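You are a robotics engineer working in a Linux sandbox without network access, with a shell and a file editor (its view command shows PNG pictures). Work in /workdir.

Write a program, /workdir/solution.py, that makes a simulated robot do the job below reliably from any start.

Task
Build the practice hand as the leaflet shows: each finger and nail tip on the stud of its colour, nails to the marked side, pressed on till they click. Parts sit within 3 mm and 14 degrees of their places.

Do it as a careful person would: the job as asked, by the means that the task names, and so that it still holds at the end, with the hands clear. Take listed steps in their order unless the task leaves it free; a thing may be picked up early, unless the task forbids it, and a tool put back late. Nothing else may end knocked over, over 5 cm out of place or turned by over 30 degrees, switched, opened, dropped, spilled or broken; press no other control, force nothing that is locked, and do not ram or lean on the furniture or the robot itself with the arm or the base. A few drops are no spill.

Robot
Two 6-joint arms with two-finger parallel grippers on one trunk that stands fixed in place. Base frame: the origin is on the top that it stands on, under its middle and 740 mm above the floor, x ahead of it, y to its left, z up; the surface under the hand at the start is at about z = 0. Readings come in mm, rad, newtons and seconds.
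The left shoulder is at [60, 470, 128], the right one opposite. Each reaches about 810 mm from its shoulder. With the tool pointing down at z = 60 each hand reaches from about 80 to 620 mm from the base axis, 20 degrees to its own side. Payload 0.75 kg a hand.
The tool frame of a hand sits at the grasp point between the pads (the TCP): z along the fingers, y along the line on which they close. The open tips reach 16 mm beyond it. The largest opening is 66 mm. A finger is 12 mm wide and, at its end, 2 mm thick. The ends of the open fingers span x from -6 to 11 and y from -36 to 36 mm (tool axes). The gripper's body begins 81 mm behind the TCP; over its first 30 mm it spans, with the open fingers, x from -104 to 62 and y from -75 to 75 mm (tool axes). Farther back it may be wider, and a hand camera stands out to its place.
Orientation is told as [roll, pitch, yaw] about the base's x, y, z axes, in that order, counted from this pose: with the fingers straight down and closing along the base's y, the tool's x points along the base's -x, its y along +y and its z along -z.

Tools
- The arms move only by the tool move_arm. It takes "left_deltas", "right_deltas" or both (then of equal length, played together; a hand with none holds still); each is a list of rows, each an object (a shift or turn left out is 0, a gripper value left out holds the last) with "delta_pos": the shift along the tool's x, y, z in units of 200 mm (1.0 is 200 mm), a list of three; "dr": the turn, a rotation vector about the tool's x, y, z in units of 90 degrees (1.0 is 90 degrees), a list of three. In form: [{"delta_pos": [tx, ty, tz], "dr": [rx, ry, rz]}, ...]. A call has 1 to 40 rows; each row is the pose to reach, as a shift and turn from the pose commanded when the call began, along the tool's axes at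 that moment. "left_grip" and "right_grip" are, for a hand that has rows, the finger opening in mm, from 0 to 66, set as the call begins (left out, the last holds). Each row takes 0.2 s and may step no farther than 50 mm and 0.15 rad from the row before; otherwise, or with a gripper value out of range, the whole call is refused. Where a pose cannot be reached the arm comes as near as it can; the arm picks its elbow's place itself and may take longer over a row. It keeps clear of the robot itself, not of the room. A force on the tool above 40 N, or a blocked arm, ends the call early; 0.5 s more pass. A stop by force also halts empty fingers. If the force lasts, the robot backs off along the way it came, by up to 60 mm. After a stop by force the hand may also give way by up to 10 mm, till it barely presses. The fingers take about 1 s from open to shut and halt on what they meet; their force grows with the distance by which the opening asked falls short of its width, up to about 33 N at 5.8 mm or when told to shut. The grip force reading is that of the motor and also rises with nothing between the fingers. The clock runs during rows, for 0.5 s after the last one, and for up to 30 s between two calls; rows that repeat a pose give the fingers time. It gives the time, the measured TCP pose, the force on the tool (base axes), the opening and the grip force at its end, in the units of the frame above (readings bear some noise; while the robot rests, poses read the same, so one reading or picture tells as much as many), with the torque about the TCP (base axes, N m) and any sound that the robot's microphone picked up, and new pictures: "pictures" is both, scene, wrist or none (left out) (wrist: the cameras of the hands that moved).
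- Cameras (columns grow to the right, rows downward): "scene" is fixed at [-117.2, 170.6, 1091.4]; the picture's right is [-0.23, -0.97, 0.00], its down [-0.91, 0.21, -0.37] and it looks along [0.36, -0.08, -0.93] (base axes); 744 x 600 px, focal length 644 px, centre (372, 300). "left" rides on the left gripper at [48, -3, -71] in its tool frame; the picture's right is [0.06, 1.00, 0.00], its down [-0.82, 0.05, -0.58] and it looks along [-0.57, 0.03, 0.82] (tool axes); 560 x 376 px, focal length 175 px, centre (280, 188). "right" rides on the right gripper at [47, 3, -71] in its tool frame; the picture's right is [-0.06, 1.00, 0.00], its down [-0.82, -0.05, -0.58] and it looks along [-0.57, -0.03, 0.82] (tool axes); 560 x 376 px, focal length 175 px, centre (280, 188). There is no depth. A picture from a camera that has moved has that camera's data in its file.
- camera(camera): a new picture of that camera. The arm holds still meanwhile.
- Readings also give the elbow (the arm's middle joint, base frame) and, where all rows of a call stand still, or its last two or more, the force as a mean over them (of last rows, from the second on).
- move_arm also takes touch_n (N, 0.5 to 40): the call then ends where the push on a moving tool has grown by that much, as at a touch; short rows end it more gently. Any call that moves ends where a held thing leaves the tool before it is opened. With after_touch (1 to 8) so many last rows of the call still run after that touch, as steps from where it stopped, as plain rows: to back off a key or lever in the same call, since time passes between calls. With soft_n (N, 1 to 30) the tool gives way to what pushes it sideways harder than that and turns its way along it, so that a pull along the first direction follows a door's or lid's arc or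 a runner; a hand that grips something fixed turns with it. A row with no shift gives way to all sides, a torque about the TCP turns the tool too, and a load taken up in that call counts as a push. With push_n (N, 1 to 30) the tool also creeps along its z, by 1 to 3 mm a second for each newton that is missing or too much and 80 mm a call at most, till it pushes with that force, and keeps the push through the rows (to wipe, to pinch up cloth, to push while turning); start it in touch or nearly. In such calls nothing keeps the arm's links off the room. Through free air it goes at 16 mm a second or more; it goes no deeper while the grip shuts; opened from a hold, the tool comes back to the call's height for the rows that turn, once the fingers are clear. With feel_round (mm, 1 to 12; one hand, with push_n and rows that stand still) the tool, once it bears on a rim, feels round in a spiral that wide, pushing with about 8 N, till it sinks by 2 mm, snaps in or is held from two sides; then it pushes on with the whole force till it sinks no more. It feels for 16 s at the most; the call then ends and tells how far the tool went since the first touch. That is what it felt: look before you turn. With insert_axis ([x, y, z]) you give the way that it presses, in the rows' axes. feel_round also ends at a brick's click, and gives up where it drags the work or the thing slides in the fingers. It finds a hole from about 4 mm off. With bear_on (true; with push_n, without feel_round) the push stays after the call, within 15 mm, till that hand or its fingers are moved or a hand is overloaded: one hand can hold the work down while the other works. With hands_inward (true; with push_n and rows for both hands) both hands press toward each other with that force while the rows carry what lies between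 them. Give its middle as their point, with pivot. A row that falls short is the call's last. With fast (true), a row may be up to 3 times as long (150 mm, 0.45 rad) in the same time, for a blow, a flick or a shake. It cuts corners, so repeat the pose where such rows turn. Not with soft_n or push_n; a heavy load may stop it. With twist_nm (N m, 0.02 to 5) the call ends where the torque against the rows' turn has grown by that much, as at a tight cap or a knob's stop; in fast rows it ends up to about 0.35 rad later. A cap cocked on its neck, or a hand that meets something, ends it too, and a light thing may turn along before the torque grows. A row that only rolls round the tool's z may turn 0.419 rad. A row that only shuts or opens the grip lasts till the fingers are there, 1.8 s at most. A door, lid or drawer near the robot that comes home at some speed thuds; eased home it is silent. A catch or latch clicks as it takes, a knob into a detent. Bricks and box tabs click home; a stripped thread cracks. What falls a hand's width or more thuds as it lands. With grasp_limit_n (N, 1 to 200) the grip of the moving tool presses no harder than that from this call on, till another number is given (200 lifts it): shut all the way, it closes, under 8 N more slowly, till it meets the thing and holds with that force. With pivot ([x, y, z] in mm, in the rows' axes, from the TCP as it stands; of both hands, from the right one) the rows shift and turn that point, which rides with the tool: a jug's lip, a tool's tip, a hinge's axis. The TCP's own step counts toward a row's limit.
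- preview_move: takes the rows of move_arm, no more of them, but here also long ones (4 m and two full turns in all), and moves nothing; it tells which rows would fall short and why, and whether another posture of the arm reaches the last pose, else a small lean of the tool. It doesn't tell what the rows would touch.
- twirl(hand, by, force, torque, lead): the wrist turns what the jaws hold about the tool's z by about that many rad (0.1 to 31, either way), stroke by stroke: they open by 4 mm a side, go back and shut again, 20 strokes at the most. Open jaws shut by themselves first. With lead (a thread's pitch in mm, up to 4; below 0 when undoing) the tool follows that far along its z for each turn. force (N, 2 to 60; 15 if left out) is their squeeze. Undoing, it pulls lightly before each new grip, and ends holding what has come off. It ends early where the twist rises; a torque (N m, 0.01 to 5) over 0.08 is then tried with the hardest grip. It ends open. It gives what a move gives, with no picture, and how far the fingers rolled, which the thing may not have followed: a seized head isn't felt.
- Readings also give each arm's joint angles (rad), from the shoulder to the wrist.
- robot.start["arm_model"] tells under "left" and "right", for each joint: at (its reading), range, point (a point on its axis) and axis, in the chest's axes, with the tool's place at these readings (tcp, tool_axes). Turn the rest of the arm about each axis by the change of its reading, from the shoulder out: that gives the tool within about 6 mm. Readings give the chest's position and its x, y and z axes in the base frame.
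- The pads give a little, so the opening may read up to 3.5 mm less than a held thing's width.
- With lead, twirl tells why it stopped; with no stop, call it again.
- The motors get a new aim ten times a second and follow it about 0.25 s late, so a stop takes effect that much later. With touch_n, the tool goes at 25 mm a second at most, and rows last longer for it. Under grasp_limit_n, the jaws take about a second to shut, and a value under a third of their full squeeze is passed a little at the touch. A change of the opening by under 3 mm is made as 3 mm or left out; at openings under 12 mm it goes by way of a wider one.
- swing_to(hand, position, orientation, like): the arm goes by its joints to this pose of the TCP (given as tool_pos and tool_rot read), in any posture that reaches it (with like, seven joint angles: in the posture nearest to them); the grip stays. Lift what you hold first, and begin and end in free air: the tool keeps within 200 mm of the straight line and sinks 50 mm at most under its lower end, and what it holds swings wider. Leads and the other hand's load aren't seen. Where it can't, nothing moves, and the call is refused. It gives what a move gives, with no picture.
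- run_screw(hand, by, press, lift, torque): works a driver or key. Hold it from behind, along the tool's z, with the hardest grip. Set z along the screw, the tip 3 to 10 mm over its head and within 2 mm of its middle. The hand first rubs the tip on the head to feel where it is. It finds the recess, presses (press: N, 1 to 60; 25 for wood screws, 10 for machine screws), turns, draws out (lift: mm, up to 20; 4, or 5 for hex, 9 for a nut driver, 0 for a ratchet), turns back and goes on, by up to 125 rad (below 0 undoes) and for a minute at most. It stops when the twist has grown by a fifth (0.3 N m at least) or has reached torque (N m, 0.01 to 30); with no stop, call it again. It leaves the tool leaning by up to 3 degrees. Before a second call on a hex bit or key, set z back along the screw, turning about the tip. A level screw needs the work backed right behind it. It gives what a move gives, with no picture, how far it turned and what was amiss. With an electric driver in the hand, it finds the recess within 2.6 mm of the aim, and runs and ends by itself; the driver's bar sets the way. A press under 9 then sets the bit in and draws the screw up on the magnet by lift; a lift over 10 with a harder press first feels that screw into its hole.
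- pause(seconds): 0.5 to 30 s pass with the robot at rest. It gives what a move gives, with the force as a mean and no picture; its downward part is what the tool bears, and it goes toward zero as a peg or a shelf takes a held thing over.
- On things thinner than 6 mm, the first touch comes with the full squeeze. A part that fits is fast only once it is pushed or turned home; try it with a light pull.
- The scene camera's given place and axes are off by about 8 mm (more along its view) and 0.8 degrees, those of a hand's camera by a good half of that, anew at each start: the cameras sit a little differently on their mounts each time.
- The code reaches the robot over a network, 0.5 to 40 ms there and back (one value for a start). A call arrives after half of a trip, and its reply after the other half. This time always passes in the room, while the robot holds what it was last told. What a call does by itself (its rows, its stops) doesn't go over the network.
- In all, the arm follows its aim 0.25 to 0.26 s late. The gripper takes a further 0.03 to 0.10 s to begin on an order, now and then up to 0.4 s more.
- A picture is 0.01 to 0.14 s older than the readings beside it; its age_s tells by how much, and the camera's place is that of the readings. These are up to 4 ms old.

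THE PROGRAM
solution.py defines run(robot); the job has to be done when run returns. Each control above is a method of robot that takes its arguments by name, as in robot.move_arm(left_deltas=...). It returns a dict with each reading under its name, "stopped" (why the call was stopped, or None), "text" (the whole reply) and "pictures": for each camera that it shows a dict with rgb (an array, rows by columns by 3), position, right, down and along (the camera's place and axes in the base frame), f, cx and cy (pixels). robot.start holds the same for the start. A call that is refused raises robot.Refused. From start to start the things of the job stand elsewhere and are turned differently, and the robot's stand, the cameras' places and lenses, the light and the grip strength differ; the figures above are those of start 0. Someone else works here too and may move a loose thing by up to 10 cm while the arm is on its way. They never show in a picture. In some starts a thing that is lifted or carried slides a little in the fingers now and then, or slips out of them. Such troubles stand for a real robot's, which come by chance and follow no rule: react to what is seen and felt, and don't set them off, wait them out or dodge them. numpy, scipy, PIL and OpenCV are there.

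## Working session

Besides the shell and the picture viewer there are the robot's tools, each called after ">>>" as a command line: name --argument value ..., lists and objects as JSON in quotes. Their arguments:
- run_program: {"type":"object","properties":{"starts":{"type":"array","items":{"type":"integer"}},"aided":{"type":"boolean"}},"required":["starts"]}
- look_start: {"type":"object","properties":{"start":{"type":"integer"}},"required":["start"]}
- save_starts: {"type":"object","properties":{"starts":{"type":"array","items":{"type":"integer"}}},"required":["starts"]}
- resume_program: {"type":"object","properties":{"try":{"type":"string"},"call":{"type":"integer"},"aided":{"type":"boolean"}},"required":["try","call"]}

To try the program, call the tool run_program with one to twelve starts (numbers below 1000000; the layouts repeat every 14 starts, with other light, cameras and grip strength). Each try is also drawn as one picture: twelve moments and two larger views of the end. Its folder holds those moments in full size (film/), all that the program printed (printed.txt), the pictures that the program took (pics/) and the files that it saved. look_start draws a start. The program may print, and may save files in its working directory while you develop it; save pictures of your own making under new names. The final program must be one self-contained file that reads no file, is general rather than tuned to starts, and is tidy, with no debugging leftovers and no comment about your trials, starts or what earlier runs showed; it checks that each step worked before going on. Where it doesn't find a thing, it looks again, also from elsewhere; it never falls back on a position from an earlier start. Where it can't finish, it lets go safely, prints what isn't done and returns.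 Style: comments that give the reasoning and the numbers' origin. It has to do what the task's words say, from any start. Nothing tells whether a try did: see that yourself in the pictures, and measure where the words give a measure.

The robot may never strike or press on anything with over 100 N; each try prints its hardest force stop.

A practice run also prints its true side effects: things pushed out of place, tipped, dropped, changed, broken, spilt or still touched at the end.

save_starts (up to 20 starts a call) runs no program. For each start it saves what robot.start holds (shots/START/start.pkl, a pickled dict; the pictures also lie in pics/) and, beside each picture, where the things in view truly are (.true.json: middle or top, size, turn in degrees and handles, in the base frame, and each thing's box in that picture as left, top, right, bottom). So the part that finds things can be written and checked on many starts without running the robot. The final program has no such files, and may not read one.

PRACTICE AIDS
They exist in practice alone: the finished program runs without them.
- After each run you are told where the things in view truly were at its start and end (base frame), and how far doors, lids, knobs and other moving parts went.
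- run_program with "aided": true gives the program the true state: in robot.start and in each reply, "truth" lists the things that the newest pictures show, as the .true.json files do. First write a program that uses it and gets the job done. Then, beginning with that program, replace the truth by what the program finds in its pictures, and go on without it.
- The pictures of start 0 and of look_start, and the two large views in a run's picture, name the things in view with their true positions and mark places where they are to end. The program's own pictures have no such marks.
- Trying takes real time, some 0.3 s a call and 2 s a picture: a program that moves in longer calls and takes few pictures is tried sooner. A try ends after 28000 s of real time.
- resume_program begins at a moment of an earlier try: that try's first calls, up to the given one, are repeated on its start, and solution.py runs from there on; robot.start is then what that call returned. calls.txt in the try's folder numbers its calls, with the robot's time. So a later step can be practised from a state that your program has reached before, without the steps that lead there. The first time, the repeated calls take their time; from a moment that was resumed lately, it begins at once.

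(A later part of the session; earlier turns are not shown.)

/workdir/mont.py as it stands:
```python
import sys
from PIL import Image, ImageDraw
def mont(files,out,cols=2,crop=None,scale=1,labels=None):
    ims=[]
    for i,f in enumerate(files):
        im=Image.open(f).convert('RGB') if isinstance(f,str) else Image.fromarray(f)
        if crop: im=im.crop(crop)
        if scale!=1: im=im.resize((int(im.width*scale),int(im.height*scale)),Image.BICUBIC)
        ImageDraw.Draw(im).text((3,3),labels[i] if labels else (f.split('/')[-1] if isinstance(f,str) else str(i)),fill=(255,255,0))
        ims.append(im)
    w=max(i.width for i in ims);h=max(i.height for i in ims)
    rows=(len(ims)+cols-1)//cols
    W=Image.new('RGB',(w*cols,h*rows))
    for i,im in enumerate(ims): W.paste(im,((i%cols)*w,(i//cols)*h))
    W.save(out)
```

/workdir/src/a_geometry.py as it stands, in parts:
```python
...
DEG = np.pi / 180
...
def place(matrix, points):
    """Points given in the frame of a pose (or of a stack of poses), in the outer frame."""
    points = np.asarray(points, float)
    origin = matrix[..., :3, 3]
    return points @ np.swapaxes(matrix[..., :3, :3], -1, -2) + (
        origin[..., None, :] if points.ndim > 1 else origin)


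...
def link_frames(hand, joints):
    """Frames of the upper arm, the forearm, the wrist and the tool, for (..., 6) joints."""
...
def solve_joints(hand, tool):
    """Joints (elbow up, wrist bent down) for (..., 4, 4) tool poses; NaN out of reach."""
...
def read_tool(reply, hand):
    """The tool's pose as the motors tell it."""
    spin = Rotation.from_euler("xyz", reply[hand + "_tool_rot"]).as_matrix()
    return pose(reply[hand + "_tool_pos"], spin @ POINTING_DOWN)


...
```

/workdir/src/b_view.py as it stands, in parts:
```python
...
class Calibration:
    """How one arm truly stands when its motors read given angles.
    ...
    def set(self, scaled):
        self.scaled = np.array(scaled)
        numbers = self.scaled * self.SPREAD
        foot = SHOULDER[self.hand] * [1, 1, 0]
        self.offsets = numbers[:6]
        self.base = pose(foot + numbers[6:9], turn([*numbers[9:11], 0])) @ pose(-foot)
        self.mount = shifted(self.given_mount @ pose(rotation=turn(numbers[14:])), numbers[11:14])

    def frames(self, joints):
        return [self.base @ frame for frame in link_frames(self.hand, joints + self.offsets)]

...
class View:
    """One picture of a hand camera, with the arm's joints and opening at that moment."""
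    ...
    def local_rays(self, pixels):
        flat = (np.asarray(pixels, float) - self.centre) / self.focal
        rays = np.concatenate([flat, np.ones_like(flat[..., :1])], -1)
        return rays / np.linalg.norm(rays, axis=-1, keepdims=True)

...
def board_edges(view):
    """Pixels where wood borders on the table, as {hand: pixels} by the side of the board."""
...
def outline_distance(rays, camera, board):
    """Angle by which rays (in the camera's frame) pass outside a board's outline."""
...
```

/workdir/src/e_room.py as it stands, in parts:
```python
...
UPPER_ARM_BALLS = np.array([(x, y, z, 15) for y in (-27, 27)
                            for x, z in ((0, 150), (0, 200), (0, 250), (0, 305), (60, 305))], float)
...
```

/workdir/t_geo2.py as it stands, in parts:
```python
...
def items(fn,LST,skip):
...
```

>>> run_program --starts '[0,1,2,3,5,6,8,9,10,11,12,13]' --aided true

```text
start 0: the program crashed; ended at 95 s after 42 calls; force stops 0; side effects: none; picture: runs/015_start0/film.png
truly, at the start (base frame, mm): practice hand stand middle [256.0, 11.0, 57.0], turned 96.0 degrees; practice thumb middle [120.0, 213.0, 35.0], turned -90.0 degrees; nail tip middle [332.0, -281.0, 8.0], turned -178.0 degrees; yellow banded finger middle [205.0, 213.0, 42.0], turned -55.0 degrees; nail tip middle [189.0, -315.0, 7.0], turned -89.0 degrees; green banded finger middle [165.0, 293.0, 47.0], turned 127.0 degrees; nail tip middle [169.0, -174.0, 35.0], turned -32.0 degrees; blue banded finger middle [177.0, 349.0, 8.0], turned 95.0 degrees; nail tip middle [0.0, -118.0, 8.0], turned -64.0 degrees; purple banded finger middle [273.0, 136.0, 7.0], turned 68.0 degrees; nail tip middle [32.0, -254.0, 6.0], turned -166.0 degrees; practice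 hand parts board middle [168.0, -213.0, 10.0], turned -92.0 degrees; practice hand parts board middle [165.0, 253.0, 10.0], turned -90.0 degrees; practice hand leaflet middle [471.0, -75.0, 133.0], turned -95.0 degrees; towel middle [420.0, 779.0, 20.0], its own corners [[342.0, 677.0, 22.0], [396.0, 792.0, 2.0], [340.0, 905.0, 8.0], [535.0, 748.0, 3.0]], 36% lying open
truly, at the end (base frame, mm): practice hand stand middle [256.0, 11.0, 57.0], turned 96.0 degrees; practice thumb middle [120.0, 213.0, 35.0], turned -90.0 degrees; nail tip middle [332.0, -281.0, 8.0], turned -178.0 degrees; yellow banded finger middle [205.0, 213.0, 42.0], turned -55.0 degrees; nail tip middle [189.0, -315.0, 7.0], turned -89.0 degrees; green banded finger middle [165.0, 293.0, 47.0], turned 127.0 degrees; nail tip middle [169.0, -174.0, 35.0], turned -32.0 degrees; blue banded finger middle [177.0, 349.0, 8.0], turned 95.0 degrees; nail tip middle [0.0, -118.0, 8.0], turned -64.0 degrees; purple banded finger middle [273.0, 136.0, 7.0], turned 68.0 degrees; nail tip middle [32.0, -254.0, 6.0], turned -166.0 degrees; practice hand parts board middle [168.0, -213.0, 10.0], turned -92.0 degrees; practice hand parts board middle [165.0, 253.0, 10.0], turned -90.0 degrees
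One view is left out: the right arm finds no clear way.
Traceback (most recent call last):
  File "solution.py", line 1327, in run
    job.survey(); say([(p.name,p.pose is not None) for p in job.scene.parts if p.pose is None],round(_time.time()-T0))
    ~~~~~~~~~~^^
  File "solution.py", line 1302, in survey
    views += self.low_views("right") + self.low_views("left")
                                       ~~~~~~~~~~~~~~^^^^^^^^
  File "solution.py", line 1278, in low_views
    arm, board, views = self.use(hand), self.scene.boards[hand], []
                        ~~~~~~~~^^^^^^
  File "solution.py", line 1215, in use
    self.park()
    ~~~~~~~~~^^
  File "solution.py", line 1221, in park
    self.go_near(self.arms[self.busy], PARKED)
    ~~~~~~~~~~~~^^^^^^^^^^^^^^^^^^^^^^^^^^^^^^
  File "solution.py", line 1236, in go_near
    arm.travel(tools[best], room, WIDE_OPEN)
    ~~~~~~~~~~^^^^^^^^^^^^^^^^^^^^^^^^^^^^^^
  File "solution.py", line 1175, in travel
    raise Setback(f"the {self.hand} arm finds no clear way")
<run_path>.Setback: the right arm finds no clear way

start 1: the program ran to its end; ended at 155 s after 55 calls; force stops 0; side effects: none; picture: runs/015_start1/film.png
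truly, at the start (base frame, mm): practice hand stand middle [175.0, 3.0, 57.0], turned 150.0 degrees; practice thumb middle [354.0, 197.0, 10.0], turned 6.0 degrees; nail tip middle [312.0, -266.0, 9.0], turned 166.0 degrees; yellow banded finger middle [209.0, 154.0, 8.0], turned -98.0 degrees; nail tip middle [163.0, -110.0, 9.0], turned -89.0 degrees; green banded finger middle [15.0, 262.0, 9.0], turned 160.0 degrees; nail tip middle [307.0, -315.0, 9.0], turned 32.0 degrees; blue banded finger middle [156.0, 128.0, 8.0], turned 59.0 degrees; nail tip middle [187.0, -218.0, 34.0], turned 52.0 degrees; purple banded finger middle [37.0, 224.0, 8.0], turned 180.0 degrees; nail tip middle [122.0, -285.0, 33.0], turned -84.0 degrees; practice hand parts board middle [176.0, -258.0, 10.0], turned -104.0 degrees; practice hand parts board middle [165.0, 253.0, 10.0], turned -90.0 degrees; practice hand leaflet middle [456.0, 131.0, 133.0], turned -100.0 degrees; towel middle [420.0, 779.0, 20.0], its own corners [[342.0, 677.0, 22.0], [396.0, 792.0, 2.0], [340.0, 905.0, 8.0], [535.0, 748.0, 3.0]], 36% lying open; tray middle [170.0, 767.0, 11.0], turned -90.0 degrees
truly, at the end (base frame, mm): practice hand stand middle [175.0, 3.0, 57.0], turned 150.0 degrees; practice thumb middle [354.0, 197.0, 10.0], turned 6.0 degrees; nail tip middle [312.0, -266.0, 9.0], turned 166.0 degrees; yellow banded finger middle [209.0, 154.0, 8.0], turned -98.0 degrees; nail tip middle [163.0, -110.0, 9.0], turned -89.0 degrees; green banded finger middle [15.0, 262.0, 9.0], turned 160.0 degrees; nail tip middle [307.0, -315.0, 9.0], turned 32.0 degrees; blue banded finger middle [156.0, 128.0, 8.0], turned 59.0 degrees; nail tip middle [187.0, -218.0, 34.0], turned 52.0 degrees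; purple banded finger middle [37.0, 224.0, 8.0], turned 180.0 degrees; nail tip middle [122.0, -285.0, 33.0], turned -84.0 degrees; practice hand parts board middle [165.0, 253.0, 10.0], turned -90.0 degrees; practice hand parts board middle [176.0, -258.0, 10.0], turned -104.0 degrees; practice hand leaflet middle [456.0, 131.0, 133.0], turned -100.0 degrees
#54 [] 313

start 2: the program ran to its end; ended at 157 s after 54 calls; force stops 0; side effects: none; picture: runs/015_start2/film.png
truly, at the start (base frame, mm): practice hand stand middle [147.0, -27.0, 57.0], turned -82.0 degrees; practice thumb middle [63.0, 184.0, 35.0], turned -96.0 degrees; nail tip middle [5.0, -204.0, 8.0], turned 11.0 degrees; yellow banded finger middle [51.0, 112.0, 8.0], turned -87.0 degrees; nail tip middle [54.0, -220.0, 34.0], turned -93.0 degrees; green banded finger middle [196.0, 251.0, 47.0], turned -116.0 degrees; nail tip middle [119.0, -170.0, 8.0], turned 101.0 degrees; blue banded finger middle [-14.0, 283.0, 8.0], turned -18.0 degrees; nail tip middle [227.0, -170.0, 7.0], turned 95.0 degrees; nail tip middle [-20.0, -296.0, 6.0], turned 157.0 degrees; towel middle [370.0, 729.0, 20.0], its own corners [[293.0, 627.0, 22.0], [347.0, 742.0, 2.0], [290.0, 855.0, 8.0], [485.0, 698.0, 3.0]], 36% lying open; practice hand parts board middle [132.0, -265.0, 10.0], turned -93.0 degrees; practice hand leaflet middle [419.0, -73.0, 133.0], turned -93.0 degrees; tray middle [120.0, 717.0, 11.0], turned -90.0 degrees; practice hand parts board middle [112.0, 219.0, 10.0], turned -96.0 degrees
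truly, at the end (base frame, mm): practice hand stand middle [147.0, -27.0, 57.0], turned -82.0 degrees; practice thumb middle [63.0, 184.0, 35.0], turned -96.0 degrees; nail tip middle [5.0, -204.0, 8.0], turned 11.0 degrees; yellow banded finger middle [51.0, 112.0, 8.0], turned -87.0 degrees; nail tip middle [54.0, -220.0, 34.0], turned -93.0 degrees; green banded finger middle [196.0, 251.0, 47.0], turned -116.0 degrees; nail tip middle [119.0, -170.0, 8.0], turned 101.0 degrees; blue banded finger middle [-14.0, 283.0, 8.0], turned -18.0 degrees; nail tip middle [227.0, -170.0, 7.0], turned 95.0 degrees; purple banded finger middle [262.0, 301.0, 7.0], turned 33.0 degrees; nail tip middle [-20.0, -296.0, 6.0], turned 157.0 degrees; practice hand parts board middle [132.0, -265.0, 10.0], turned -93.0 degrees; practice hand leaflet middle [419.0, -73.0, 133.0], turned -93.0 degrees; practice hand parts board middle [112.0, 219.0, 10.0], turned -96.0 degrees
One view is left out: the right arm finds no clear way.
#53 [('green nail tip', False)] 316

start 3: the program crashed; ended at 104 s after 44 calls; force stops 0; side effects: none; picture: runs/015_start3/film.png
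truly, at the start (base frame, mm): practice hand stand middle [257.0, 44.0, 57.0], turned -116.0 degrees; practice thumb middle [295.0, 300.0, 10.0], turned -169.0 degrees; nail tip middle [273.0, -346.0, 10.0], turned 136.0 degrees; yellow banded finger middle [208.0, 205.0, 42.0], turned -53.0 degrees; nail tip middle [80.0, -148.0, 7.0], turned -79.0 degrees; green banded finger middle [245.0, 286.0, 47.0], turned -108.0 degrees; nail tip middle [154.0, -126.0, 7.0], turned -77.0 degrees; blue banded finger middle [28.0, 197.0, 8.0], turned -173.0 degrees; nail tip middle [228.0, -177.0, 34.0], turned -156.0 degrees; purple banded finger middle [125.0, 203.0, 37.0], turned -111.0 degrees; nail tip middle [203.0, -127.0, 6.0], turned -98.0 degrees; practice hand parts board middle [156.0, -229.0, 10.0], turned -81.0 degrees; practice hand parts board middle [166.0, 244.0, 10.0], turned -88.0 degrees; towel middle [420.0, 779.0, 20.0], its own corners [[342.0, 677.0, 22.0], [396.0, 792.0, 2.0], [340.0, 905.0, 8.0], [535.0, 748.0, 3.0]], 36% lying open
truly, at the end (base frame, mm): practice hand stand middle [257.0, 44.0, 57.0], turned -116.0 degrees; practice thumb middle [295.0, 300.0, 10.0], turned -169.0 degrees; nail tip middle [273.0, -346.0, 10.0], turned 136.0 degrees; yellow banded finger middle [208.0, 205.0, 42.0], turned -53.0 degrees; nail tip middle [80.0, -148.0, 7.0], turned -79.0 degrees; green banded finger middle [245.0, 286.0, 47.0], turned -108.0 degrees; nail tip middle [154.0, -126.0, 7.0], turned -77.0 degrees; blue banded finger middle [28.0, 197.0, 8.0], turned -173.0 degrees; nail tip middle [228.0, -177.0, 34.0], turned -156.0 degrees; purple banded finger middle [125.0, 203.0, 37.0], turned -111.0 degrees; nail tip middle [203.0, -127.0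, 6.0], turned -98.0 degrees; practice hand parts board middle [156.0, -229.0, 10.0], turned -81.0 degrees; practice hand parts board middle [166.0, 244.0, 10.0], turned -88.0 degrees; practice hand leaflet middle [486.0, 78.0, 133.0], turned -81.0 degrees
ne
One view is left out: the right arm stopped in row 9 (right hand): the arm was blocked (upper arm on something outside); the commanded pose is now the measured one.
#38    >> right the right upper arm leant on something, up to 9 N | hardest press of base, trunk or arm so far: 36 N | stops so far: 1
#39    >> right the right upper arm leant on something, up to 5 N | hardest press of base, trunk or arm so far: 36 N | stops so far: 1
#40    >> right hardest press of base, trunk or arm so far: 36 N | stops so far: 1
#41    >> right the right upper arm leant on something, up to 27 N | hardest press of base, trunk or arm so far: 36 N | stops so far: 1
#42    >> right hardest press of base, trunk or arm so far: 36 N | stops so far: 1
#43    >> right the right upper arm leant on something, up to 39 N | hardest press of base, trunk or arm so far: 37 N | stops so far: 2 | stopped in row 6 (right hand): the arm was blocked (upper arm on something outside); the commanded pose is now the measured one
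One view is left out: the right arm stopped in row 6 (right hand): the arm was blocked (upper arm on something outside); the commanded pose is now the measured one.
#44    >> right hardest press of base, trunk or arm so far: 37 N | stops so far: 2
Traceback (most recent call last):
  File "solution.py", line 1327, in run
    job.survey(); say([(p.name,p.pose is not None) for p in job.scene.parts if p.pose is None],round(_time.time()-T0))
    ~~~~~~~~~~^^
  File "solution.py", line 1302, in survey
    views += self.low_views("right") + self.low_views("left")
                                       ~~~~~~~~~~~~~~^^^^^^^^
  File "solution.py", line 1278, in low_views
    arm, board, views = self.use(hand), self.scene.boards[hand], []
                        ~~~~~~~~^^^^^^
  File "solution.py", line 1215, in use
    self.park()
    ~~~~~~~~~^^
  File "solution.py", line 1221, in park
    self.go_near(self.arms[self.busy], PARKED)
    ~~~~~~~~~~~~^^^^^^^^^^^^^^^^^^^^^^^^^^^^^^
  File "solution.py", line 1236, in go_near
    arm.travel(tools[best], room, WIDE_OPEN)
    ~~~~~~~~~~^^^^^^^^^^^^^^^^^^^^^^^^^^^^^^
  File "solution.py", line 1175, in travel
    raise Setback(f"the {self.hand} arm finds no clear way")
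<run_path>.Setback: the right arm finds no clear way

start 5: the program ran to its end; ended at 159 s after 56 calls; force stops 0; side effects: none; picture: runs/015_start5/film.png
truly, at the start (base frame, mm): practice hand stand middle [188.0, -30.0, 57.0], turned 102.0 degrees; practice thumb middle [30.0, 123.0, 10.0], turned -180.0 degrees; nail tip middle [31.0, -207.0, 8.0], turned 27.0 degrees; yellow banded finger middle [214.0, 99.0, 8.0], turned -96.0 degrees; nail tip middle [35.0, -274.0, 8.0], turned 172.0 degrees; green banded finger middle [155.0, 300.0, 9.0], turned 87.0 degrees; blue banded finger middle [106.0, 92.0, 8.0], turned -105.0 degrees; nail tip middle [245.0, -227.0, 34.0], turned -165.0 degrees; purple banded finger middle [37.0, 292.0, 8.0], turned -180.0 degrees; nail tip middle [287.0, -175.0, 6.0], turned -161.0 degrees; practice hand parts board middle [165.0, -267.0, 10.0], turned -90.0 degrees; towel middle [420.0, 729.0, 20.0], its own corners [[343.0, 627.0, 22.0], [397.0, 742.0, 2.0], [340.0, 855.0, 8.0], [535.0, 698.0, 3.0]], 36% lying open; tray middle [170.0, 717.0, 11.0], turned -90.0 degrees; practice hand parts board middle [165.0, 203.0, 10.0], turned -90.0 degrees; practice hand leaflet middle [497.0, -9.0, 133.0], turned -83.0 degrees
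truly, at the end (base frame, mm): practice hand stand middle [188.0, -30.0, 57.0], turned 102.0 degrees; practice thumb middle [30.0, 123.0, 10.0], turned -180.0 degrees; nail tip middle [31.0, -207.0, 8.0], turned 27.0 degrees; yellow banded finger middle [214.0, 99.0, 8.0], turned -96.0 degrees; nail tip middle [35.0, -274.0, 8.0], turned 172.0 degrees; green banded finger middle [155.0, 300.0, 9.0], turned 87.0 degrees; nail tip middle [187.0, -362.0, 9.0], turned 90.0 degrees; blue banded finger middle [106.0, 92.0, 8.0], turned -105.0 degrees; nail tip middle [245.0, -227.0, 34.0], turned -165.0 degrees; purple banded finger middle [37.0, 292.0, 8.0], turned -180.0 degrees; nail tip middle [287.0, -175.0, 6.0], turned -161.0 degrees; practice hand parts board middle [165.0, -267.0, 10.0], turned -90.0 degrees; practice hand parts board middle [165.0, 203.0, 10.0], turned -90.0 degrees
#55 [] 286

start 6: the program crashed; ended at 38 s after 20 calls; force stops 0; side effects: none; picture: runs/015_start6/film.png
truly, at the start (base frame, mm): practice hand stand middle [152.0, 24.0, 57.0], turned -90.0 degrees; practice thumb middle [126.0, 206.0, 35.0], turned -87.0 degrees; nail tip middle [203.0, -257.0, 36.0], turned -121.0 degrees; yellow banded finger middle [211.0, 210.0, 42.0], turned -52.0 degrees; nail tip middle [44.0, -310.0, 7.0], turned -88.0 degrees; green banded finger middle [249.0, 349.0, 9.0], turned 86.0 degrees; nail tip middle [304.0, -144.0, 9.0], turned 2.0 degrees; blue banded finger middle [189.0, 359.0, 8.0], turned 90.0 degrees; nail tip middle [60.0, -101.0, 8.0], turned -74.0 degrees; purple banded finger middle [301.0, 256.0, 7.0], turned 6.0 degrees; nail tip middle [245.0, -179.0, 33.0], turned 31.0 degrees; practice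 hand parts board middle [163.0, -217.0, 10.0], turned -91.0 degrees; towel middle [420.0, 779.0, 20.0], its own corners [[343.0, 677.0, 22.0], [397.0, 792.0, 2.0], [340.0, 905.0, 8.0], [535.0, 748.0, 3.0]], 36% lying open; practice hand parts board middle [169.0, 248.0, 10.0], turned -87.0 degrees
truly, at the end (base frame, mm): practice hand stand middle [152.0, 24.0, 57.0], turned -90.0 degrees; practice thumb middle [126.0, 206.0, 35.0], turned -87.0 degrees; nail tip middle [203.0, -257.0, 36.0], turned -121.0 degrees; yellow banded finger middle [211.0, 210.0, 42.0], turned -52.0 degrees; nail tip middle [44.0, -310.0, 7.0], turned -88.0 degrees; green banded finger middle [249.0, 349.0, 9.0], turned 86.0 degrees; nail tip middle [304.0, -144.0, 9.0], turned 2.0 degrees; blue banded finger middle [189.0, 359.0, 8.0], turned 90.0 degrees; nail tip middle [60.0, -101.0, 8.0], turned -74.0 degrees; purple banded finger middle [301.0, 256.0, 7.0], turned 6.0 degrees; nail tip middle [245.0, -179.0, 33.0], turned 31.0 degrees; practice hand parts board middle [169.0, 248.0, 10.0], turned -87.0 degrees; practice hand parts board middle [163.0, -217.0, 10.0], turned -91.0 degrees
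Traceback (most recent call last):
  File "solution.py", line 1327, in run
    job.survey(); say([(p.name,p.pose is not None) for p in job.scene.parts if p.pose is None],round(_time.time()-T0))
    ~~~~~~~~~~^^
  File "solution.py", line 1292, in survey
    views += self.high_views("left", shift) + self.high_views("right", shift)
                                              ~~~~~~~~~~~~~~~^^^^^^^^^^^^^^^^
  File "solution.py", line 1271, in high_views
    self.go_near(arm, np.add(wish, [shift, -shift, abs(shift), 0, 0, 0]))
    ~~~~~~~~~~~~^^^^^^^^^^^^^^^^^^^^^^^^^^^^^^^^^^^^^^^^^^^^^^^^^^^^^^^^^
  File "solution.py", line 1236, in go_near
    arm.travel(tools[best], room, WIDE_OPEN)
    ~~~~~~~~~~^^^^^^^^^^^^^^^^^^^^^^^^^^^^^^
  File "solution.py", line 1175, in travel
    raise Setback(f"the {self.hand} arm finds no clear way")
<run_path>.Setback: the right arm finds no clear way

start 8: the program ran to its end; ended at 164 s after 57 calls; force stops 0; side effects: none; picture: runs/015_start8/film.png
truly, at the start (base frame, mm): practice hand stand middle [148.0, 6.0, 57.0], turned -100.0 degrees; practice thumb middle [20.0, 213.0, 35.0], turned -90.0 degrees; nail tip middle [105.0, -257.0, 36.0], turned -120.0 degrees; yellow banded finger middle [105.0, 213.0, 42.0], turned -55.0 degrees; nail tip middle [199.0, -183.0, 7.0], turned 12.0 degrees; green banded finger middle [126.0, 349.0, 9.0], turned -99.0 degrees; nail tip middle [111.0, -311.0, 9.0], turned 93.0 degrees; blue banded finger middle [55.0, 352.0, 8.0], turned 94.0 degrees; nail tip middle [137.0, -78.0, 7.0], turned 94.0 degrees; purple banded finger middle [210.0, 196.0, 7.0], turned -14.0 degrees; nail tip middle [118.0, -113.0, 6.0], turned 78.0 degrees; practice hand parts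 board middle [65.0, -217.0, 10.0], turned -90.0 degrees; towel middle [320.0, 779.0, 20.0], its own corners [[243.0, 677.0, 22.0], [297.0, 792.0, 2.0], [240.0, 905.0, 8.0], [435.0, 748.0, 3.0]], 36% lying open; practice hand leaflet middle [381.0, 72.0, 133.0], turned -102.0 degrees
truly, at the end (base frame, mm): practice hand stand middle [148.0, 6.0, 57.0], turned -100.0 degrees; practice thumb middle [20.0, 213.0, 35.0], turned -90.0 degrees; nail tip middle [105.0, -257.0, 36.0], turned -120.0 degrees; yellow banded finger middle [105.0, 213.0, 42.0], turned -55.0 degrees; nail tip middle [199.0, -183.0, 7.0], turned 12.0 degrees; green banded finger middle [126.0, 349.0, 9.0], turned -99.0 degrees; nail tip middle [111.0, -311.0, 9.0], turned 93.0 degrees; blue banded finger middle [55.0, 352.0, 8.0], turned 94.0 degrees; nail tip middle [137.0, -78.0, 7.0], turned 94.0 degrees; purple banded finger middle [210.0, 196.0, 7.0], turned -14.0 degrees; nail tip middle [118.0, -113.0, 6.0], turned 78.0 degrees; practice hand leaflet middle [381.0, 72.0, 133.0], turned -102.0 degrees; practice hand parts board middle [65.0, 253.0, 10.0], turned -90.0 degrees; practice hand parts board middle [65.0, -217.0, 10.0], turned -90.0 degrees
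#56 [] 315

start 9: the program ran to its end; ended at 156 s after 55 calls; force stops 0; side effects: none; picture: runs/015_start9/film.png
truly, at the start (base frame, mm): practice hand stand middle [141.0, 28.0, 57.0], turned -7.0 degrees; practice thumb middle [94.0, 205.0, 35.0], turned -80.0 degrees; nail tip middle [64.0, -118.0, 8.0], turned -116.0 degrees; yellow banded finger middle [178.0, 219.0, 42.0], turned -45.0 degrees; nail tip middle [172.0, -311.0, 7.0], turned 78.0 degrees; green banded finger middle [204.0, 305.0, 47.0], turned -100.0 degrees; nail tip middle [243.0, -112.0, 9.0], turned 72.0 degrees; blue banded finger middle [46.0, 278.0, 44.0], turned -10.0 degrees; nail tip middle [246.0, -200.0, 7.0], turned 23.0 degrees; purple banded finger middle [108.0, 342.0, 8.0], turned -82.0 degrees; nail tip middle [72.0, -330.0, 7.0], turned 57.0 degrees; towel middle [370.0, 779.0, 20.0], its own corners [[292.0, 677.0, 22.0], [346.0, 792.0, 2.0], [290.0, 905.0, 8.0], [485.0, 748.0, 3.0]], 36% lying open; practice hand parts board middle [132.0, 252.0, 10.0], turned -80.0 degrees; practice hand parts board middle [115.0, -217.0, 10.0], turned -90.0 degrees
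truly, at the end (base frame, mm): practice hand stand middle [141.0, 28.0, 57.0], turned -7.0 degrees; practice thumb middle [94.0, 205.0, 35.0], turned -80.0 degrees; nail tip middle [64.0, -118.0, 8.0], turned -116.0 degrees; yellow banded finger middle [178.0, 219.0, 42.0], turned -45.0 degrees; nail tip middle [172.0, -311.0, 7.0], turned 78.0 degrees; green banded finger middle [204.0, 305.0, 47.0], turned -100.0 degrees; nail tip middle [243.0, -112.0, 9.0], turned 72.0 degrees; blue banded finger middle [46.0, 278.0, 44.0], turned -10.0 degrees; nail tip middle [246.0, -200.0, 7.0], turned 23.0 degrees; purple banded finger middle [108.0, 342.0, 8.0], turned -82.0 degrees; nail tip middle [72.0, -330.0, 7.0], turned 57.0 degrees; practice hand parts board middle [132.0, 252.0, 10.0], turned -80.0 degrees; practice hand parts board middle [115.0, -217.0, 10.0], turned -90.0 degrees; practice hand leaflet middle [419.0, 19.0, 133.0], turned -86.0 degrees
#54 [] 295

start 10: the program crashed; ended at 38 s after 20 calls; force stops 0; side effects: none; picture: runs/015_start10/film.png
truly, at the start (base frame, mm): practice hand stand middle [174.0, 16.0, 57.0], turned 139.0 degrees; practice thumb middle [235.0, 157.0, 10.0], turned -145.0 degrees; nail tip middle [226.0, -260.0, 36.0], turned -124.0 degrees; yellow banded finger middle [203.0, 328.0, 28.0], turned 45.0 degrees; nail tip middle [114.0, -113.0, 8.0], turned -75.0 degrees; green banded finger middle [311.0, 300.0, 9.0], turned -1.0 degrees; nail tip middle [125.0, -326.0, 9.0], turned -101.0 degrees; blue banded finger middle [33.0, 151.0, 8.0], turned -135.0 degrees; nail tip middle [63.0, -157.0, 7.0], turned 15.0 degrees; purple banded finger middle [68.0, 341.0, 7.0], turned -28.0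 degrees; nail tip middle [142.0, -255.0, 33.0], turned -74.0 degrees; practice hand parts board middle [189.0, -218.0, 10.0], turned -94.0 degrees; practice hand parts board middle [165.0, 253.0, 10.0], turned -78.0 degrees; towel middle [420.0, 779.0, 20.0], its own corners [[342.0, 677.0, 22.0], [396.0, 792.0, 2.0], [340.0, 905.0, 8.0], [535.0, 748.0, 3.0]], 36% lying open
truly, at the end (base frame, mm): practice hand stand middle [174.0, 16.0, 57.0], turned 139.0 degrees; practice thumb middle [235.0, 157.0, 10.0], turned -145.0 degrees; nail tip middle [226.0, -260.0, 36.0], turned -124.0 degrees; yellow banded finger middle [203.0, 328.0, 28.0], turned 45.0 degrees; nail tip middle [114.0, -113.0, 8.0], turned -75.0 degrees; green banded finger middle [311.0, 300.0, 9.0], turned -1.0 degrees; nail tip middle [125.0, -326.0, 9.0], turned -101.0 degrees; blue banded finger middle [33.0, 151.0, 8.0], turned -135.0 degrees; nail tip middle [63.0, -157.0, 7.0], turned 15.0 degrees; purple banded finger middle [68.0, 341.0, 7.0], turned -28.0 degrees; nail tip middle [142.0, -255.0, 33.0], turned -74.0 degrees; practice hand parts board middle [165.0, 253.0, 10.0], turned -78.0 degrees; practice hand parts board middle [189.0, -218.0, 10.0], turned -94.0 degrees; practice hand leaflet middle [448.0, 31.0, 133.0], turned -88.0 degrees
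Traceback (most recent call last):
  File "solution.py", line 1327, in run
    job.survey(); say([(p.name,p.pose is not None) for p in job.scene.parts if p.pose is None],round(_time.time()-T0))
    ~~~~~~~~~~^^
  File "solution.py", line 1292, in survey
    views += self.high_views("left", shift) + self.high_views("right", shift)
                                              ~~~~~~~~~~~~~~~^^^^^^^^^^^^^^^^
  File "solution.py", line 1271, in high_views
    self.go_near(arm, np.add(wish, [shift, -shift, abs(shift), 0, 0, 0]))
    ~~~~~~~~~~~~^^^^^^^^^^^^^^^^^^^^^^^^^^^^^^^^^^^^^^^^^^^^^^^^^^^^^^^^^
  File "solution.py", line 1236, in go_near
    arm.travel(tools[best], room, WIDE_OPEN)
    ~~~~~~~~~~^^^^^^^^^^^^^^^^^^^^^^^^^^^^^^
  File "solution.py", line 1175, in travel
    raise Setback(f"the {self.hand} arm finds no clear way")
<run_path>.Setback: the right arm finds no clear way

start 11: the program crashed; ended at 93 s after 42 calls; force stops 0; side effects: none; picture: runs/015_start11/film.png
truly, at the start (base frame, mm): practice hand stand middle [164.0, 28.0, 57.0], turned 75.0 degrees; practice thumb middle [169.0, 365.0, 10.0], turned 92.0 degrees; nail tip middle [205.0, -257.0, 36.0], turned -120.0 degrees; yellow banded finger middle [245.0, 156.0, 8.0], turned 96.0 degrees; nail tip middle [235.0, -337.0, 7.0], turned 59.0 degrees; green banded finger middle [317.0, 222.0, 9.0], turned 22.0 degrees; nail tip middle [165.0, -177.0, 35.0], turned -30.0 degrees; blue banded finger middle [301.0, 179.0, 8.0], turned 8.0 degrees; nail tip middle [208.0, -115.0, 7.0], turned 89.0 degrees; purple banded finger middle [125.0, 354.0, 16.0], turned -161.0 degrees; nail tip middle [23.0, -262.0, 6.0], turned 159.0 degrees; practice hand parts board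 middle [165.0, -217.0, 10.0], turned -90.0 degrees; towel middle [420.0, 779.0, 20.0], its own corners [[342.0, 677.0, 22.0], [396.0, 792.0, 2.0], [340.0, 905.0, 8.0], [535.0, 748.0, 3.0]], 36% lying open; practice hand parts board middle [165.0, 253.0, 10.0], turned -90.0 degrees
truly, at the end (base frame, mm): practice hand stand middle [164.0, 28.0, 57.0], turned 75.0 degrees; practice thumb middle [169.0, 365.0, 10.0], turned 92.0 degrees; nail tip middle [205.0, -257.0, 36.0], turned -120.0 degrees; yellow banded finger middle [245.0, 156.0, 8.0], turned 96.0 degrees; nail tip middle [235.0, -337.0, 7.0], turned 59.0 degrees; green banded finger middle [317.0, 222.0, 9.0], turned 22.0 degrees; nail tip middle [165.0, -177.0, 35.0], turned -30.0 degrees; blue banded finger middle [301.0, 179.0, 8.0], turned 8.0 degrees; nail tip middle [208.0, -115.0, 7.0], turned 89.0 degrees; purple banded finger middle [125.0, 354.0, 16.0], turned -161.0 degrees; nail tip middle [23.0, -262.0, 6.0], turned 159.0 degrees; practice hand parts board middle [165.0, -217.0, 10.0], turned -90.0 degrees; practice hand parts board middle [165.0, 253.0, 10.0], turned -90.0 degrees; practice hand leaflet middle [454.0, 24.0, 133.0], turned -84.0 degrees
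One view is left out: the right arm finds no clear way.
Traceback (most recent call last):
  File "solution.py", line 1327, in run
    job.survey(); say([(p.name,p.pose is not None) for p in job.scene.parts if p.pose is None],round(_time.time()-T0))
    ~~~~~~~~~~^^
  File "solution.py", line 1302, in survey
    views += self.low_views("right") + self.low_views("left")
                                       ~~~~~~~~~~~~~~^^^^^^^^
  File "solution.py", line 1278, in low_views
    arm, board, views = self.use(hand), self.scene.boards[hand], []
                        ~~~~~~~~^^^^^^
  File "solution.py", line 1215, in use
    self.park()
    ~~~~~~~~~^^
  File "solution.py", line 1221, in park
    self.go_near(self.arms[self.busy], PARKED)
    ~~~~~~~~~~~~^^^^^^^^^^^^^^^^^^^^^^^^^^^^^^
  File "solution.py", line 1236, in go_near
    arm.travel(tools[best], room, WIDE_OPEN)
    ~~~~~~~~~~^^^^^^^^^^^^^^^^^^^^^^^^^^^^^^
  File "solution.py", line 1175, in travel
    raise Setback(f"the {self.hand} arm finds no clear way")
<run_path>.Setback: the right arm finds no clear way

start 12: the program ran to its end; ended at 163 s after 56 calls; force stops 0; side effects: none; picture: runs/015_start12/film.png
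truly, at the start (base frame, mm): practice hand stand middle [209.0, 11.0, 57.0], turned -178.0 degrees; practice thumb middle [120.0, 213.0, 35.0], turned -90.0 degrees; nail tip middle [206.0, -245.0, 36.0], turned -99.0 degrees; yellow banded finger middle [219.0, 347.0, 8.0], turned -88.0 degrees; nail tip middle [65.0, -215.0, 34.0], turned -69.0 degrees; green banded finger middle [245.0, 293.0, 47.0], turned -110.0 degrees; nail tip middle [224.0, -314.0, 9.0], turned -59.0 degrees; blue banded finger middle [147.0, 150.0, 8.0], turned -92.0 degrees; nail tip middle [214.0, -156.0, 34.0], turned -144.0 degrees; purple banded finger middle [205.0, 213.0, 37.0], turned 86.0 degrees; nail tip middle [60.0, -154.0, 6.0], turned 117.0 degrees; towel middle [420.0, 779.0, 20.0], its own corners [[343.0, 677.0, 22.0], [397.0, 792.0, 2.0], [340.0, 905.0, 8.0], [535.0, 748.0, 3.0]], 36% lying open; practice hand parts board middle [154.0, -223.0, 10.0], turned -69.0 degrees; practice hand leaflet middle [490.0, 115.0, 133.0], turned -82.0 degrees; practice hand parts board middle [165.0, 253.0, 10.0], turned -90.0 degrees
truly, at the end (base frame, mm): practice hand stand middle [209.0, 11.0, 57.0], turned -178.0 degrees; practice thumb middle [120.0, 213.0, 35.0], turned -90.0 degrees; nail tip middle [206.0, -245.0, 36.0], turned -99.0 degrees; yellow banded finger middle [219.0, 347.0, 8.0], turned -88.0 degrees; nail tip middle [65.0, -215.0, 34.0], turned -69.0 degrees; green banded finger middle [245.0, 293.0, 47.0], turned -110.0 degrees; nail tip middle [224.0, -314.0, 9.0], turned -59.0 degrees; blue banded finger middle [147.0, 150.0, 8.0], turned -92.0 degrees; nail tip middle [214.0, -156.0, 34.0], turned -144.0 degrees; purple banded finger middle [205.0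, 213.0, 37.0], turned 86.0 degrees; nail tip middle [60.0, -154.0, 6.0], turned 117.0 degrees; practice hand parts board middle [165.0, 253.0, 10.0], turned -90.0 degrees; practice hand parts board middle [154.0, -223.0, 10.0], turned -69.0 degrees; practice hand leaflet middle [490.0, 115.0, 133.0], turned -82.0 degrees
#55 [] 325

start 13: the program ran to its end; ended at 151 s after 55 calls; force stops 0; side effects: none; picture: runs/015_start13/film.png
truly, at the start (base frame, mm): practice hand stand middle [253.0, -2.0, 57.0], turned -134.0 degrees; practice thumb middle [294.0, 332.0, 10.0], turned -135.0 degrees; nail tip middle [231.0, -91.0, 9.0], turned -76.0 degrees; yellow banded finger middle [199.0, 202.0, 42.0], turned -57.0 degrees; nail tip middle [35.0, -208.0, 7.0], turned 177.0 degrees; green banded finger middle [242.0, 281.0, 47.0], turned -112.0 degrees; nail tip middle [251.0, -384.0, 7.0], turned -77.0 degrees; blue banded finger middle [82.0, 286.0, 44.0], turned -22.0 degrees; nail tip middle [305.0, -204.0, 19.0], turned 62.0 degrees; purple banded finger middle [232.0, 335.0, 8.0], turned -91.0 degrees; nail tip middle [105.0, -312.0, 6.0], turned 125.0 degrees; practice hand parts board middle [167.0, -219.0, 10.0], turned -93.0 degrees; practice hand parts board middle [161.0, 243.0, 10.0], turned -92.0 degrees
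truly, at the end (base frame, mm): practice hand stand middle [253.0, -2.0, 57.0], turned -134.0 degrees; practice thumb middle [294.0, 332.0, 10.0], turned -135.0 degrees; nail tip middle [231.0, -91.0, 9.0], turned -76.0 degrees; yellow banded finger middle [199.0, 202.0, 42.0], turned -57.0 degrees; nail tip middle [35.0, -208.0, 7.0], turned 177.0 degrees; green banded finger middle [242.0, 281.0, 47.0], turned -112.0 degrees; nail tip middle [251.0, -384.0, 7.0], turned -77.0 degrees; blue banded finger middle [82.0, 286.0, 44.0], turned -22.0 degrees; nail tip middle [305.0, -204.0, 19.0], turned 62.0 degrees; purple banded finger middle [232.0, 335.0, 8.0], turned -91.0 degrees; nail tip middle [105.0, -312.0, 6.0], turned 125.0 degrees; practice hand parts board middle [161.0, 243.0, 10.0], turned -92.0 degrees; practice hand parts board middle [167.0, -219.0, 10.0], turned -93.0 degrees; practice hand leaflet middle [474.0, 17.0, 133.0], turned -94.0 degrees
#54 [] 304
```

```bash
cd /workdir; cat >> dev.py <<'E'
def load_run(path):
    L,c,B=pickle.load(open(path+'/log.pkl','rb')); cal={}
    for h,(m,x,t) in c.items(): cal[h]=Calibration(h,m); cal[h].set(x); cal[h].table_chroma=t
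    V=[]
    for i,o in enumerate(L):
        if o['hand'] in o.get('pictures',{}):
            v=View(cal[o['hand']],o); v.truth=o.get('truth',[]); v.tag=o['tag']; v.n=i+1; V.append(v)
    return L,cal,B,V
E
cat > t_w.py <<'E'
from dev import *
L,cal,B,V=load_run('runs/015_start3')
print({h:(c.scaled*c.SPREAD)[:11]*np.r_[[1/DEG]*6,1,1,1,1/DEG,1/DEG] for h,c in cal.items()})
for i,o in enumerate(L):
    if o['hand']=='right':
        q=solve_joints('right',read_tool(o,'right')); qa=solve_joints('right',o['aim']); up=cal['right'].frames(q)[0]; P=place(up,UPPER_ARM_BALLS[:,:3]); P0=place(link_frames('right',q)[0],UPPER_ARM_BALLS[:,:3])
        print(i+1,o['rows'],q,(qa-q)[:3]*1e3,P[P[:,1].argmin()].round(),P0[P0[:,1].argmin()].round(),o['stopped'] and 'STOP')
E
export OMP_NUM_THREADS=1 OPENBLAS_NUM_THREADS=1; python3 t_w.py; grep '>>' runs/015_start*/printed.txt | cut -c1-150 | head -20
```

```text
{'left': array([-12.89,  -0.29,   0.04,  -0.02,   1.7 ,   2.41,  35.76, -15.13,   0.72,   0.04,  -0.32]), 'right': array([ -0.1 ,  12.51,  -2.27,  11.46,  11.16,   7.31, -11.26,   9.23, -21.28,   0.42,  -0.18])}
20 0 [ 0.43 -0.3  -0.01 -0.    1.89  0.43] [  1.    -7.48 -11.71] [  36. -499.  410.] [ -11. -532.  419.] None
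21 11 [ 0.85 -0.22  0.18  0.13  1.73  0.86] [  0.15 -15.59  -5.56] [  67. -482.  412.] [  36. -538.  426.] None
22 1 [ 0.85 -0.22  0.18  0.13  1.73  0.86] [  0.3  -13.97  -7.25] [  67. -483.  412.] [  36. -538.  425.] None
23 14 [ 1.15 -0.19  0.08  0.05  1.61  2.55] [  4.78  -2.45 -20.04] [  74. -471.  257.] [  60. -535.  427.] None
24 1 [ 1.15 -0.19  0.08  0.05  1.61  2.55] [  4.64  -2.79 -19.37] [  74. -471.  257.] [  60. -535.  427.] None
25 17 [ 1.67 -0.24  0.23  0.02  1.76  1.68] [ 10.68 -18.17  -0.72] [  21. -474.  411.] [  40. -546.  424.] None
26 1 [ 1.67 -0.24  0.23  0.02  1.76  1.68] [ 10.29 -17.88  -1.  ] [  21. -474.  411.] [  40. -546.  424.] None
27 19 [ 1.1  -0.19  0.2  -0.14  1.82 -0.49] [-10.37 -13.79  -4.5 ] [  73. -472.  257.] [  57. -535.  427.] None
28 1 [ 1.1  -0.2   0.2  -0.14  1.82 -0.49] [-10.22 -13.5   -5.12] [  73. -472.  257.] [  57. -535.  427.] None
29 5 [ 1.29  0.02 -0.05 -0.03  1.86 -0.11] [  5.88 -10.21  -5.11] [  83. -436.  253.] [  87. -475.  278.] None
30 1 [ 1.29  0.02 -0.05 -0.03  1.86 -0.11] [  5.92 -11.28  -3.47] [  84. -436.  253.] [  87. -475.  278.] None
31 6 [ 1.32  0.32 -0.59 -0.    1.83 -0.25] [  2.77  -2.21 -19.83] [  93. -395.  236.] [  98. -431.  270.] None
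32 1 [ 1.32  0.32 -0.59 -0.    1.83 -0.25] [  2.72  -2.77 -18.64] [  93. -395.  236.] [  98. -431.  270.] None
33 11 [ 1.41 -0.11  0.2  -0.5   1.83 -0.98] [ 14.87 -25.53   4.64] [  77. -451.  256.] [  81. -507.  431.] None
34 1 [ 1.41 -0.11  0.2  -0.5   1.83 -0.98] [ 14.92 -25.21   4.29] [  77. -451.  256.] [  81. -507.  431.] None
35 9 [ 1.01 -0.15  0.1  -0.15  1.74 -1.97] [ -6.86 -17.68 -16.9 ] [  76. -468.  256.] [  59. -522.  430.] None
36 1 [ 1.01 -0.15  0.1  -0.15  1.74 -1.97] [ -6.17 -17.33 -15.98] [  76. -468.  256.] [  59. -522.  430.] None
37 10 [ 1.13 -0.38  0.51 -0.28  1.25 -1.2 ] [0. 0. 0.] [  51. -519.  408.] [  37. -583.  412.] STOP
38 0 [ 1.13 -0.37  0.51 -0.28  1.25 -1.2 ] [  0.61 -10.17  -7.03] [  51. -518.  408.] [  37. -582.  412.] None
39 16 [ 1.79 -0.34  0.5  -0.33  0.99 -2.06] [  5.49  -5.65 -17.25] [  29. -505.  409.] [  55. -574.  416.] None
40 1 [ 1.79 -0.34  0.5  -0.33  0.99 -2.06] [  4.48  -6.49 -15.95] [  29. -505.  409.] [  55. -574.  416.] None
41 12 [ 2.57 -0.42  0.64 -0.56  0.99 -1.62] [ 1.19  1.79 -1.2 ] [  85. -520.  405.] [ 151. -561.  406.] None
42 1 [ 2.57 -0.42  0.64 -0.56  0.99 -1.62] [ 0.98  0.08 -0.92] [  85. -520.  405.] [ 151. -560.  406.] None
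43 11 [ 2.66 -0.58  0.64 -0.49  1.3  -1.29] [0. 0. 0.] [ 130. -538.  392.] [ 195. -571.  383.] STOP
44 0 [ 2.66 -0.58  0.64 -0.49  1.3  -1.29] [ 0.14 -6.26 -9.37] [ 130. -538.  392.] [ 195. -571.  384.] None
runs/015_start3/printed.txt:#37    >> right the right upper arm leant on something, up to 37 N | hardest press of base, trunk or arm so far: 36 N | st
runs/015_start3/printed.txt:#38    >> right the right upper arm leant on something, up to 9 N | hardest press of base, trunk or arm so far: 36 N | sto
runs/015_start3/printed.txt:#39    >> right the right upper arm leant on something, up to 5 N | hardest press of base, trunk or arm so far: 36 N | sto
runs/015_start3/printed.txt:#40    >> right hardest press of base, trunk or arm so far: 36 N | stops so far: 1
runs/015_start3/printed.txt:#41    >> right the right upper arm leant on something, up to 27 N | hardest press of base, trunk or arm so far: 36 N | st
runs/015_start3/printed.txt:#42    >> right hardest press of base, trunk or arm so far: 36 N | stops so far: 1
runs/015_start3/printed.txt:#43    >> right the right upper arm leant on something, up to 39 N | hardest press of base, trunk or arm so far: 37 N | st
runs/015_start3/printed.txt:#44    >> right hardest press of base, trunk or arm so far: 37 N | stops so far: 2
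```

```bash
cd /workdir; cat > t_c2.py <<'E'
from dev import *
from mklay import key
LAY=pickle.load(open('layouts.pkl','rb'))
np.set_printoptions(precision=1)
def resid(V,B):
    out=[]
    for v in V:
        r=[v.focal*outline_distance(v.local_rays(p),v.camera,B[side]) for side,p in board_edges(v).items()]
        r=np.concatenate(r) if r else np.zeros(1); out.append('%d/%.1f'%(len(r),np.percentile(abs(r),80)))
    return ' '.join(out)
def show(s,cal,B,V):
    for h,c in cal.items():
        t=LAY[s%14].get('BL' if h=='left' else 'BR')
        print(s,h[0],(c.scaled*c.SPREAD)[:11]*np.r_[[1/DEG]*6,1,1,1,1/DEG,1/DEG],(B[h][:2,3]-t['centre'][:2]) if t else '',(c.table_chroma*100).round(),resid([v for v in V if v.calibration is c],B))
if __name__=='__main__':
  for s in map(int,sys.argv[1:]):
    L,cal,B,V=load_run(f'runs/015_start{s}')
    if B: show(s,cal,B,V)
E
export OMP_NUM_THREADS=1 OPENBLAS_NUM_THREADS=1; python3 t_c2.py 0 1 2 3 5 8 9 11 12 13; python3 - <<'E'
from dev import *
L,cal,B,V=load_run('runs/015_start3'); ims=[]
for v in V[8:16]:
    im=v.rgb.copy()
    for side,p in board_edges(v).items():
        for x in p: cv2.circle(im,tuple(int(a) for a in x),1,(0,0,255),-1)
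    ims.append(im)
mont(ims,'v/a.png',cols=4,scale=.6)
E
```

```text
0 l [-0.9 -1.   1.1  5.1  3.2 -5.6 -4.3 -4.9  2.3  0.9  0.1] [-15.7  -0.5] [ -4. -11.] 53/0.2 82/0.2 57/0.5 130/0.3 164/0.2 103/0.2 63/0.1 71/0.3
0 r [ 0.7  0.  -0.2  0.8 -0.3 -0.2 -4.7 -6.  -1.9  0.3 -0.3] [-7.1 -4.2] [-9. -6.] 117/0.1 63/0.3 70/0.6 128/0.3 163/0.3 95/0.3 51/0.2 59/0.3 143/1.0 142/0.7 48/0.9
1 l [ 0.5  0.1 -0.4 -2.2 -2.2  2.  -1.   7.   0.7 -0.1 -0.1] [9.1 5.5] [-7. -6.] 143/0.2 56/0.2 99/53.4 104/0.3 142/0.2 75/0.4 65/0.3 97/0.4 1/0.0 137/0.3 86/0.5 82/0.3
1 r [-0.3 -0.4 -0.  -0.7 -1.1  0.3  0.5  3.6  0.2 -0.1  0.2] [6.5 3. ] [-3. -8.] 69/0.2 32/0.3 70/74.2 116/0.2 100/0.3 60/0.3 59/0.2 72/12.1 92/0.2 132/0.2 49/0.4 77/0.2
2 l [ 0.7 -0.4 -0.1 -2.5  0.3  2.6  3.6  4.1  0.5  0.1  0.1] [4.1 2.8] [ -7. -11.] 80/0.3 79/0.2 53/0.4 88/0.3 154/0.2 46/0.4 64/0.3 62/0.3 129/0.4 130/0.5 96/0.3 99/0.3
2 r [ 0.1 -0.9  0.  -0.3 -2.1 -0.4 -2.8  0.3 -1.5 -0.3  0.3] [4.2 0.3] [ -7. -10.] 51/0.4 36/0.5 58/0.4 106/0.3 114/0.2 64/0.3 27/0.4 59/0.5 95/0.5 120/0.3 36/0.2
3 l [-12.9  -0.3   0.   -0.    1.7   2.4  35.8 -15.1   0.7   0.   -0.3] [-20.4 -33. ] [-3. -9.] 92/0.3 71/0.2 49/0.3 109/0.3 158/0.4 50/0.7 53/0.2 67/0.4
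3 r [ -0.1  12.5  -2.3  11.5  11.2   7.3 -11.3   9.2 -21.3   0.4  -0.2] [-129.3  -23.6] [ 16. -19.] 22/16.9 29/10.6 37/22.5 50/16.9 22/21.4 45/24.3 25/27.7 53/4.2 22/12.2 38/40.2
5 l [ 0.9  0.1 -0.1 -1.   3.6  1.9  6.6  2.7  0.8  0.4 -0.5] [-2.3  1.3] [-7. -6.] 81/0.4 73/0.2 43/0.3 94/0.3 154/0.2 90/0.3 46/0.4 64/0.8 144/0.3 95/0.3 118/0.4 93/0.4
5 r [ 0.1  0.   0.   1.  -3.1 -0.5 -6.8 -3.8  0.8 -0.1 -0.2] [ 2.  -0.9] [-10.  -3.] 123/0.2 81/0.2 65/0.5 142/0.2 155/0.2 59/0.4 57/0.1 87/0.3 110/0.4 100/1.6 77/0.2 101/0.4
8 l [ 0.3  0.5 -0.3 -1.8  0.2  0.   3.2  2.5 -0.2 -0.3 -0.3]  [-9. -7.] 65/0.6 53/0.3 66/0.2 133/0.3 120/0.2 45/0.4 54/0.9 69/0.5 118/0.3 68/0.3 125/0.3 132/0.4
8 r [-0.2 -0.3 -0.5  0.3  0.9  2.3  0.1 -2.6  0.2 -0.1  0.3] [ 0.8 -2.3] [-10.  -7.] 20/0.2 71/0.3 92/0.4 103/0.2 121/0.2 56/0.4 43/0.3 49/0.2 93/0.3 139/0.2 58/0.3 84/0.2
9 l [ 0.7  0.1  0.  -2.3  1.1  0.9  4.7  4.1  1.1 -0.1 -0.2] [0.  0.4] [-4. -5.] 101/0.1 81/0.2 70/0.3 88/0.2 147/0.2 49/0.5 64/0.1 64/0.4 89/0.4 114/0.5 144/0.2 114/0.5
9 r [-0.8 -0.2 -0.5  2.6 -1.4  1.3 -6.7 -2.9  1.2 -0.1  0.3] [ 1.4 -1.4] [-6. -2.] 73/0.2 24/0.3 47/0.3 86/0.3 110/0.2 65/0.3 33/0.2 63/0.2 97/0.2 110/0.1 37/0.3 64/0.3
11 l [ 0.2  0.4 -0.3 -0.5 -0.6 -2.4 -0.8  4.3  0.4 -0.3 -0.1] [2.4 4.5] [-13.   1.] 121/0.2 48/0.2 61/0.4 149/0.3 168/0.2 75/0.3 58/0.3 93/0.4
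11 r [-0.8  0.2 -0.1  2.5 -2.1  0.3 -4.   0.5 -1.2  0.1 -0.7] [2.8 1.9] [-11.   1.] 104/0.1 105/0.2 59/0.5 115/0.3 144/0.2 59/0.2 56/0.2 58/0.3 93/0.7 157/0.8 48/0.5
12 l [ -1.4   0.2  -0.3   3.8  -4.2   8.4 -10.3   3.8   0.8   0.5  -0.2] [2.8 3.8] [-12.  -4.] 123/0.3 73/0.3 98/0.5 138/0.4 148/0.4 72/0.3 63/0.6 120/0.5 113/0.4 119/0.5 133/0.6 114/0.6
12 r [-0.6  0.2 -0.3  0.6  2.2 -1.1  4.1  1.2  0.6  0.   0. ] [-0.6  2.1] [-11.  -5.] 101/0.2 88/0.3 84/63.3 114/0.3 162/0.2 88/0.4 83/0.2 72/0.4 85/0.3 152/0.3 102/0.4 112/0.4
13 l [ 0.1 -0.  -0.4 -0.3 -0.  -2.4  0.5  3.8  0.2  0.1 -0.2] [3.9 3. ] [-7. -5.] 115/0.3 74/0.2 59/0.3 145/0.4 170/0.3 77/0.3 81/0.4 89/0.9 30/0.5 170/0.4 122/0.3 117/0.2
13 r [ 0.2 -0.4  0.3 -0.8 -1.5 -0.4 -0.7 -0.8  1.5 -0.4  0.1] [ 3.9 -0.5] [-13.  -1.] 118/0.2 98/0.4 96/55.7 146/0.2 158/0.2 99/0.4 53/0.1 74/0.6 107/0.3 133/0.2 40/0.3 79/0.3
```

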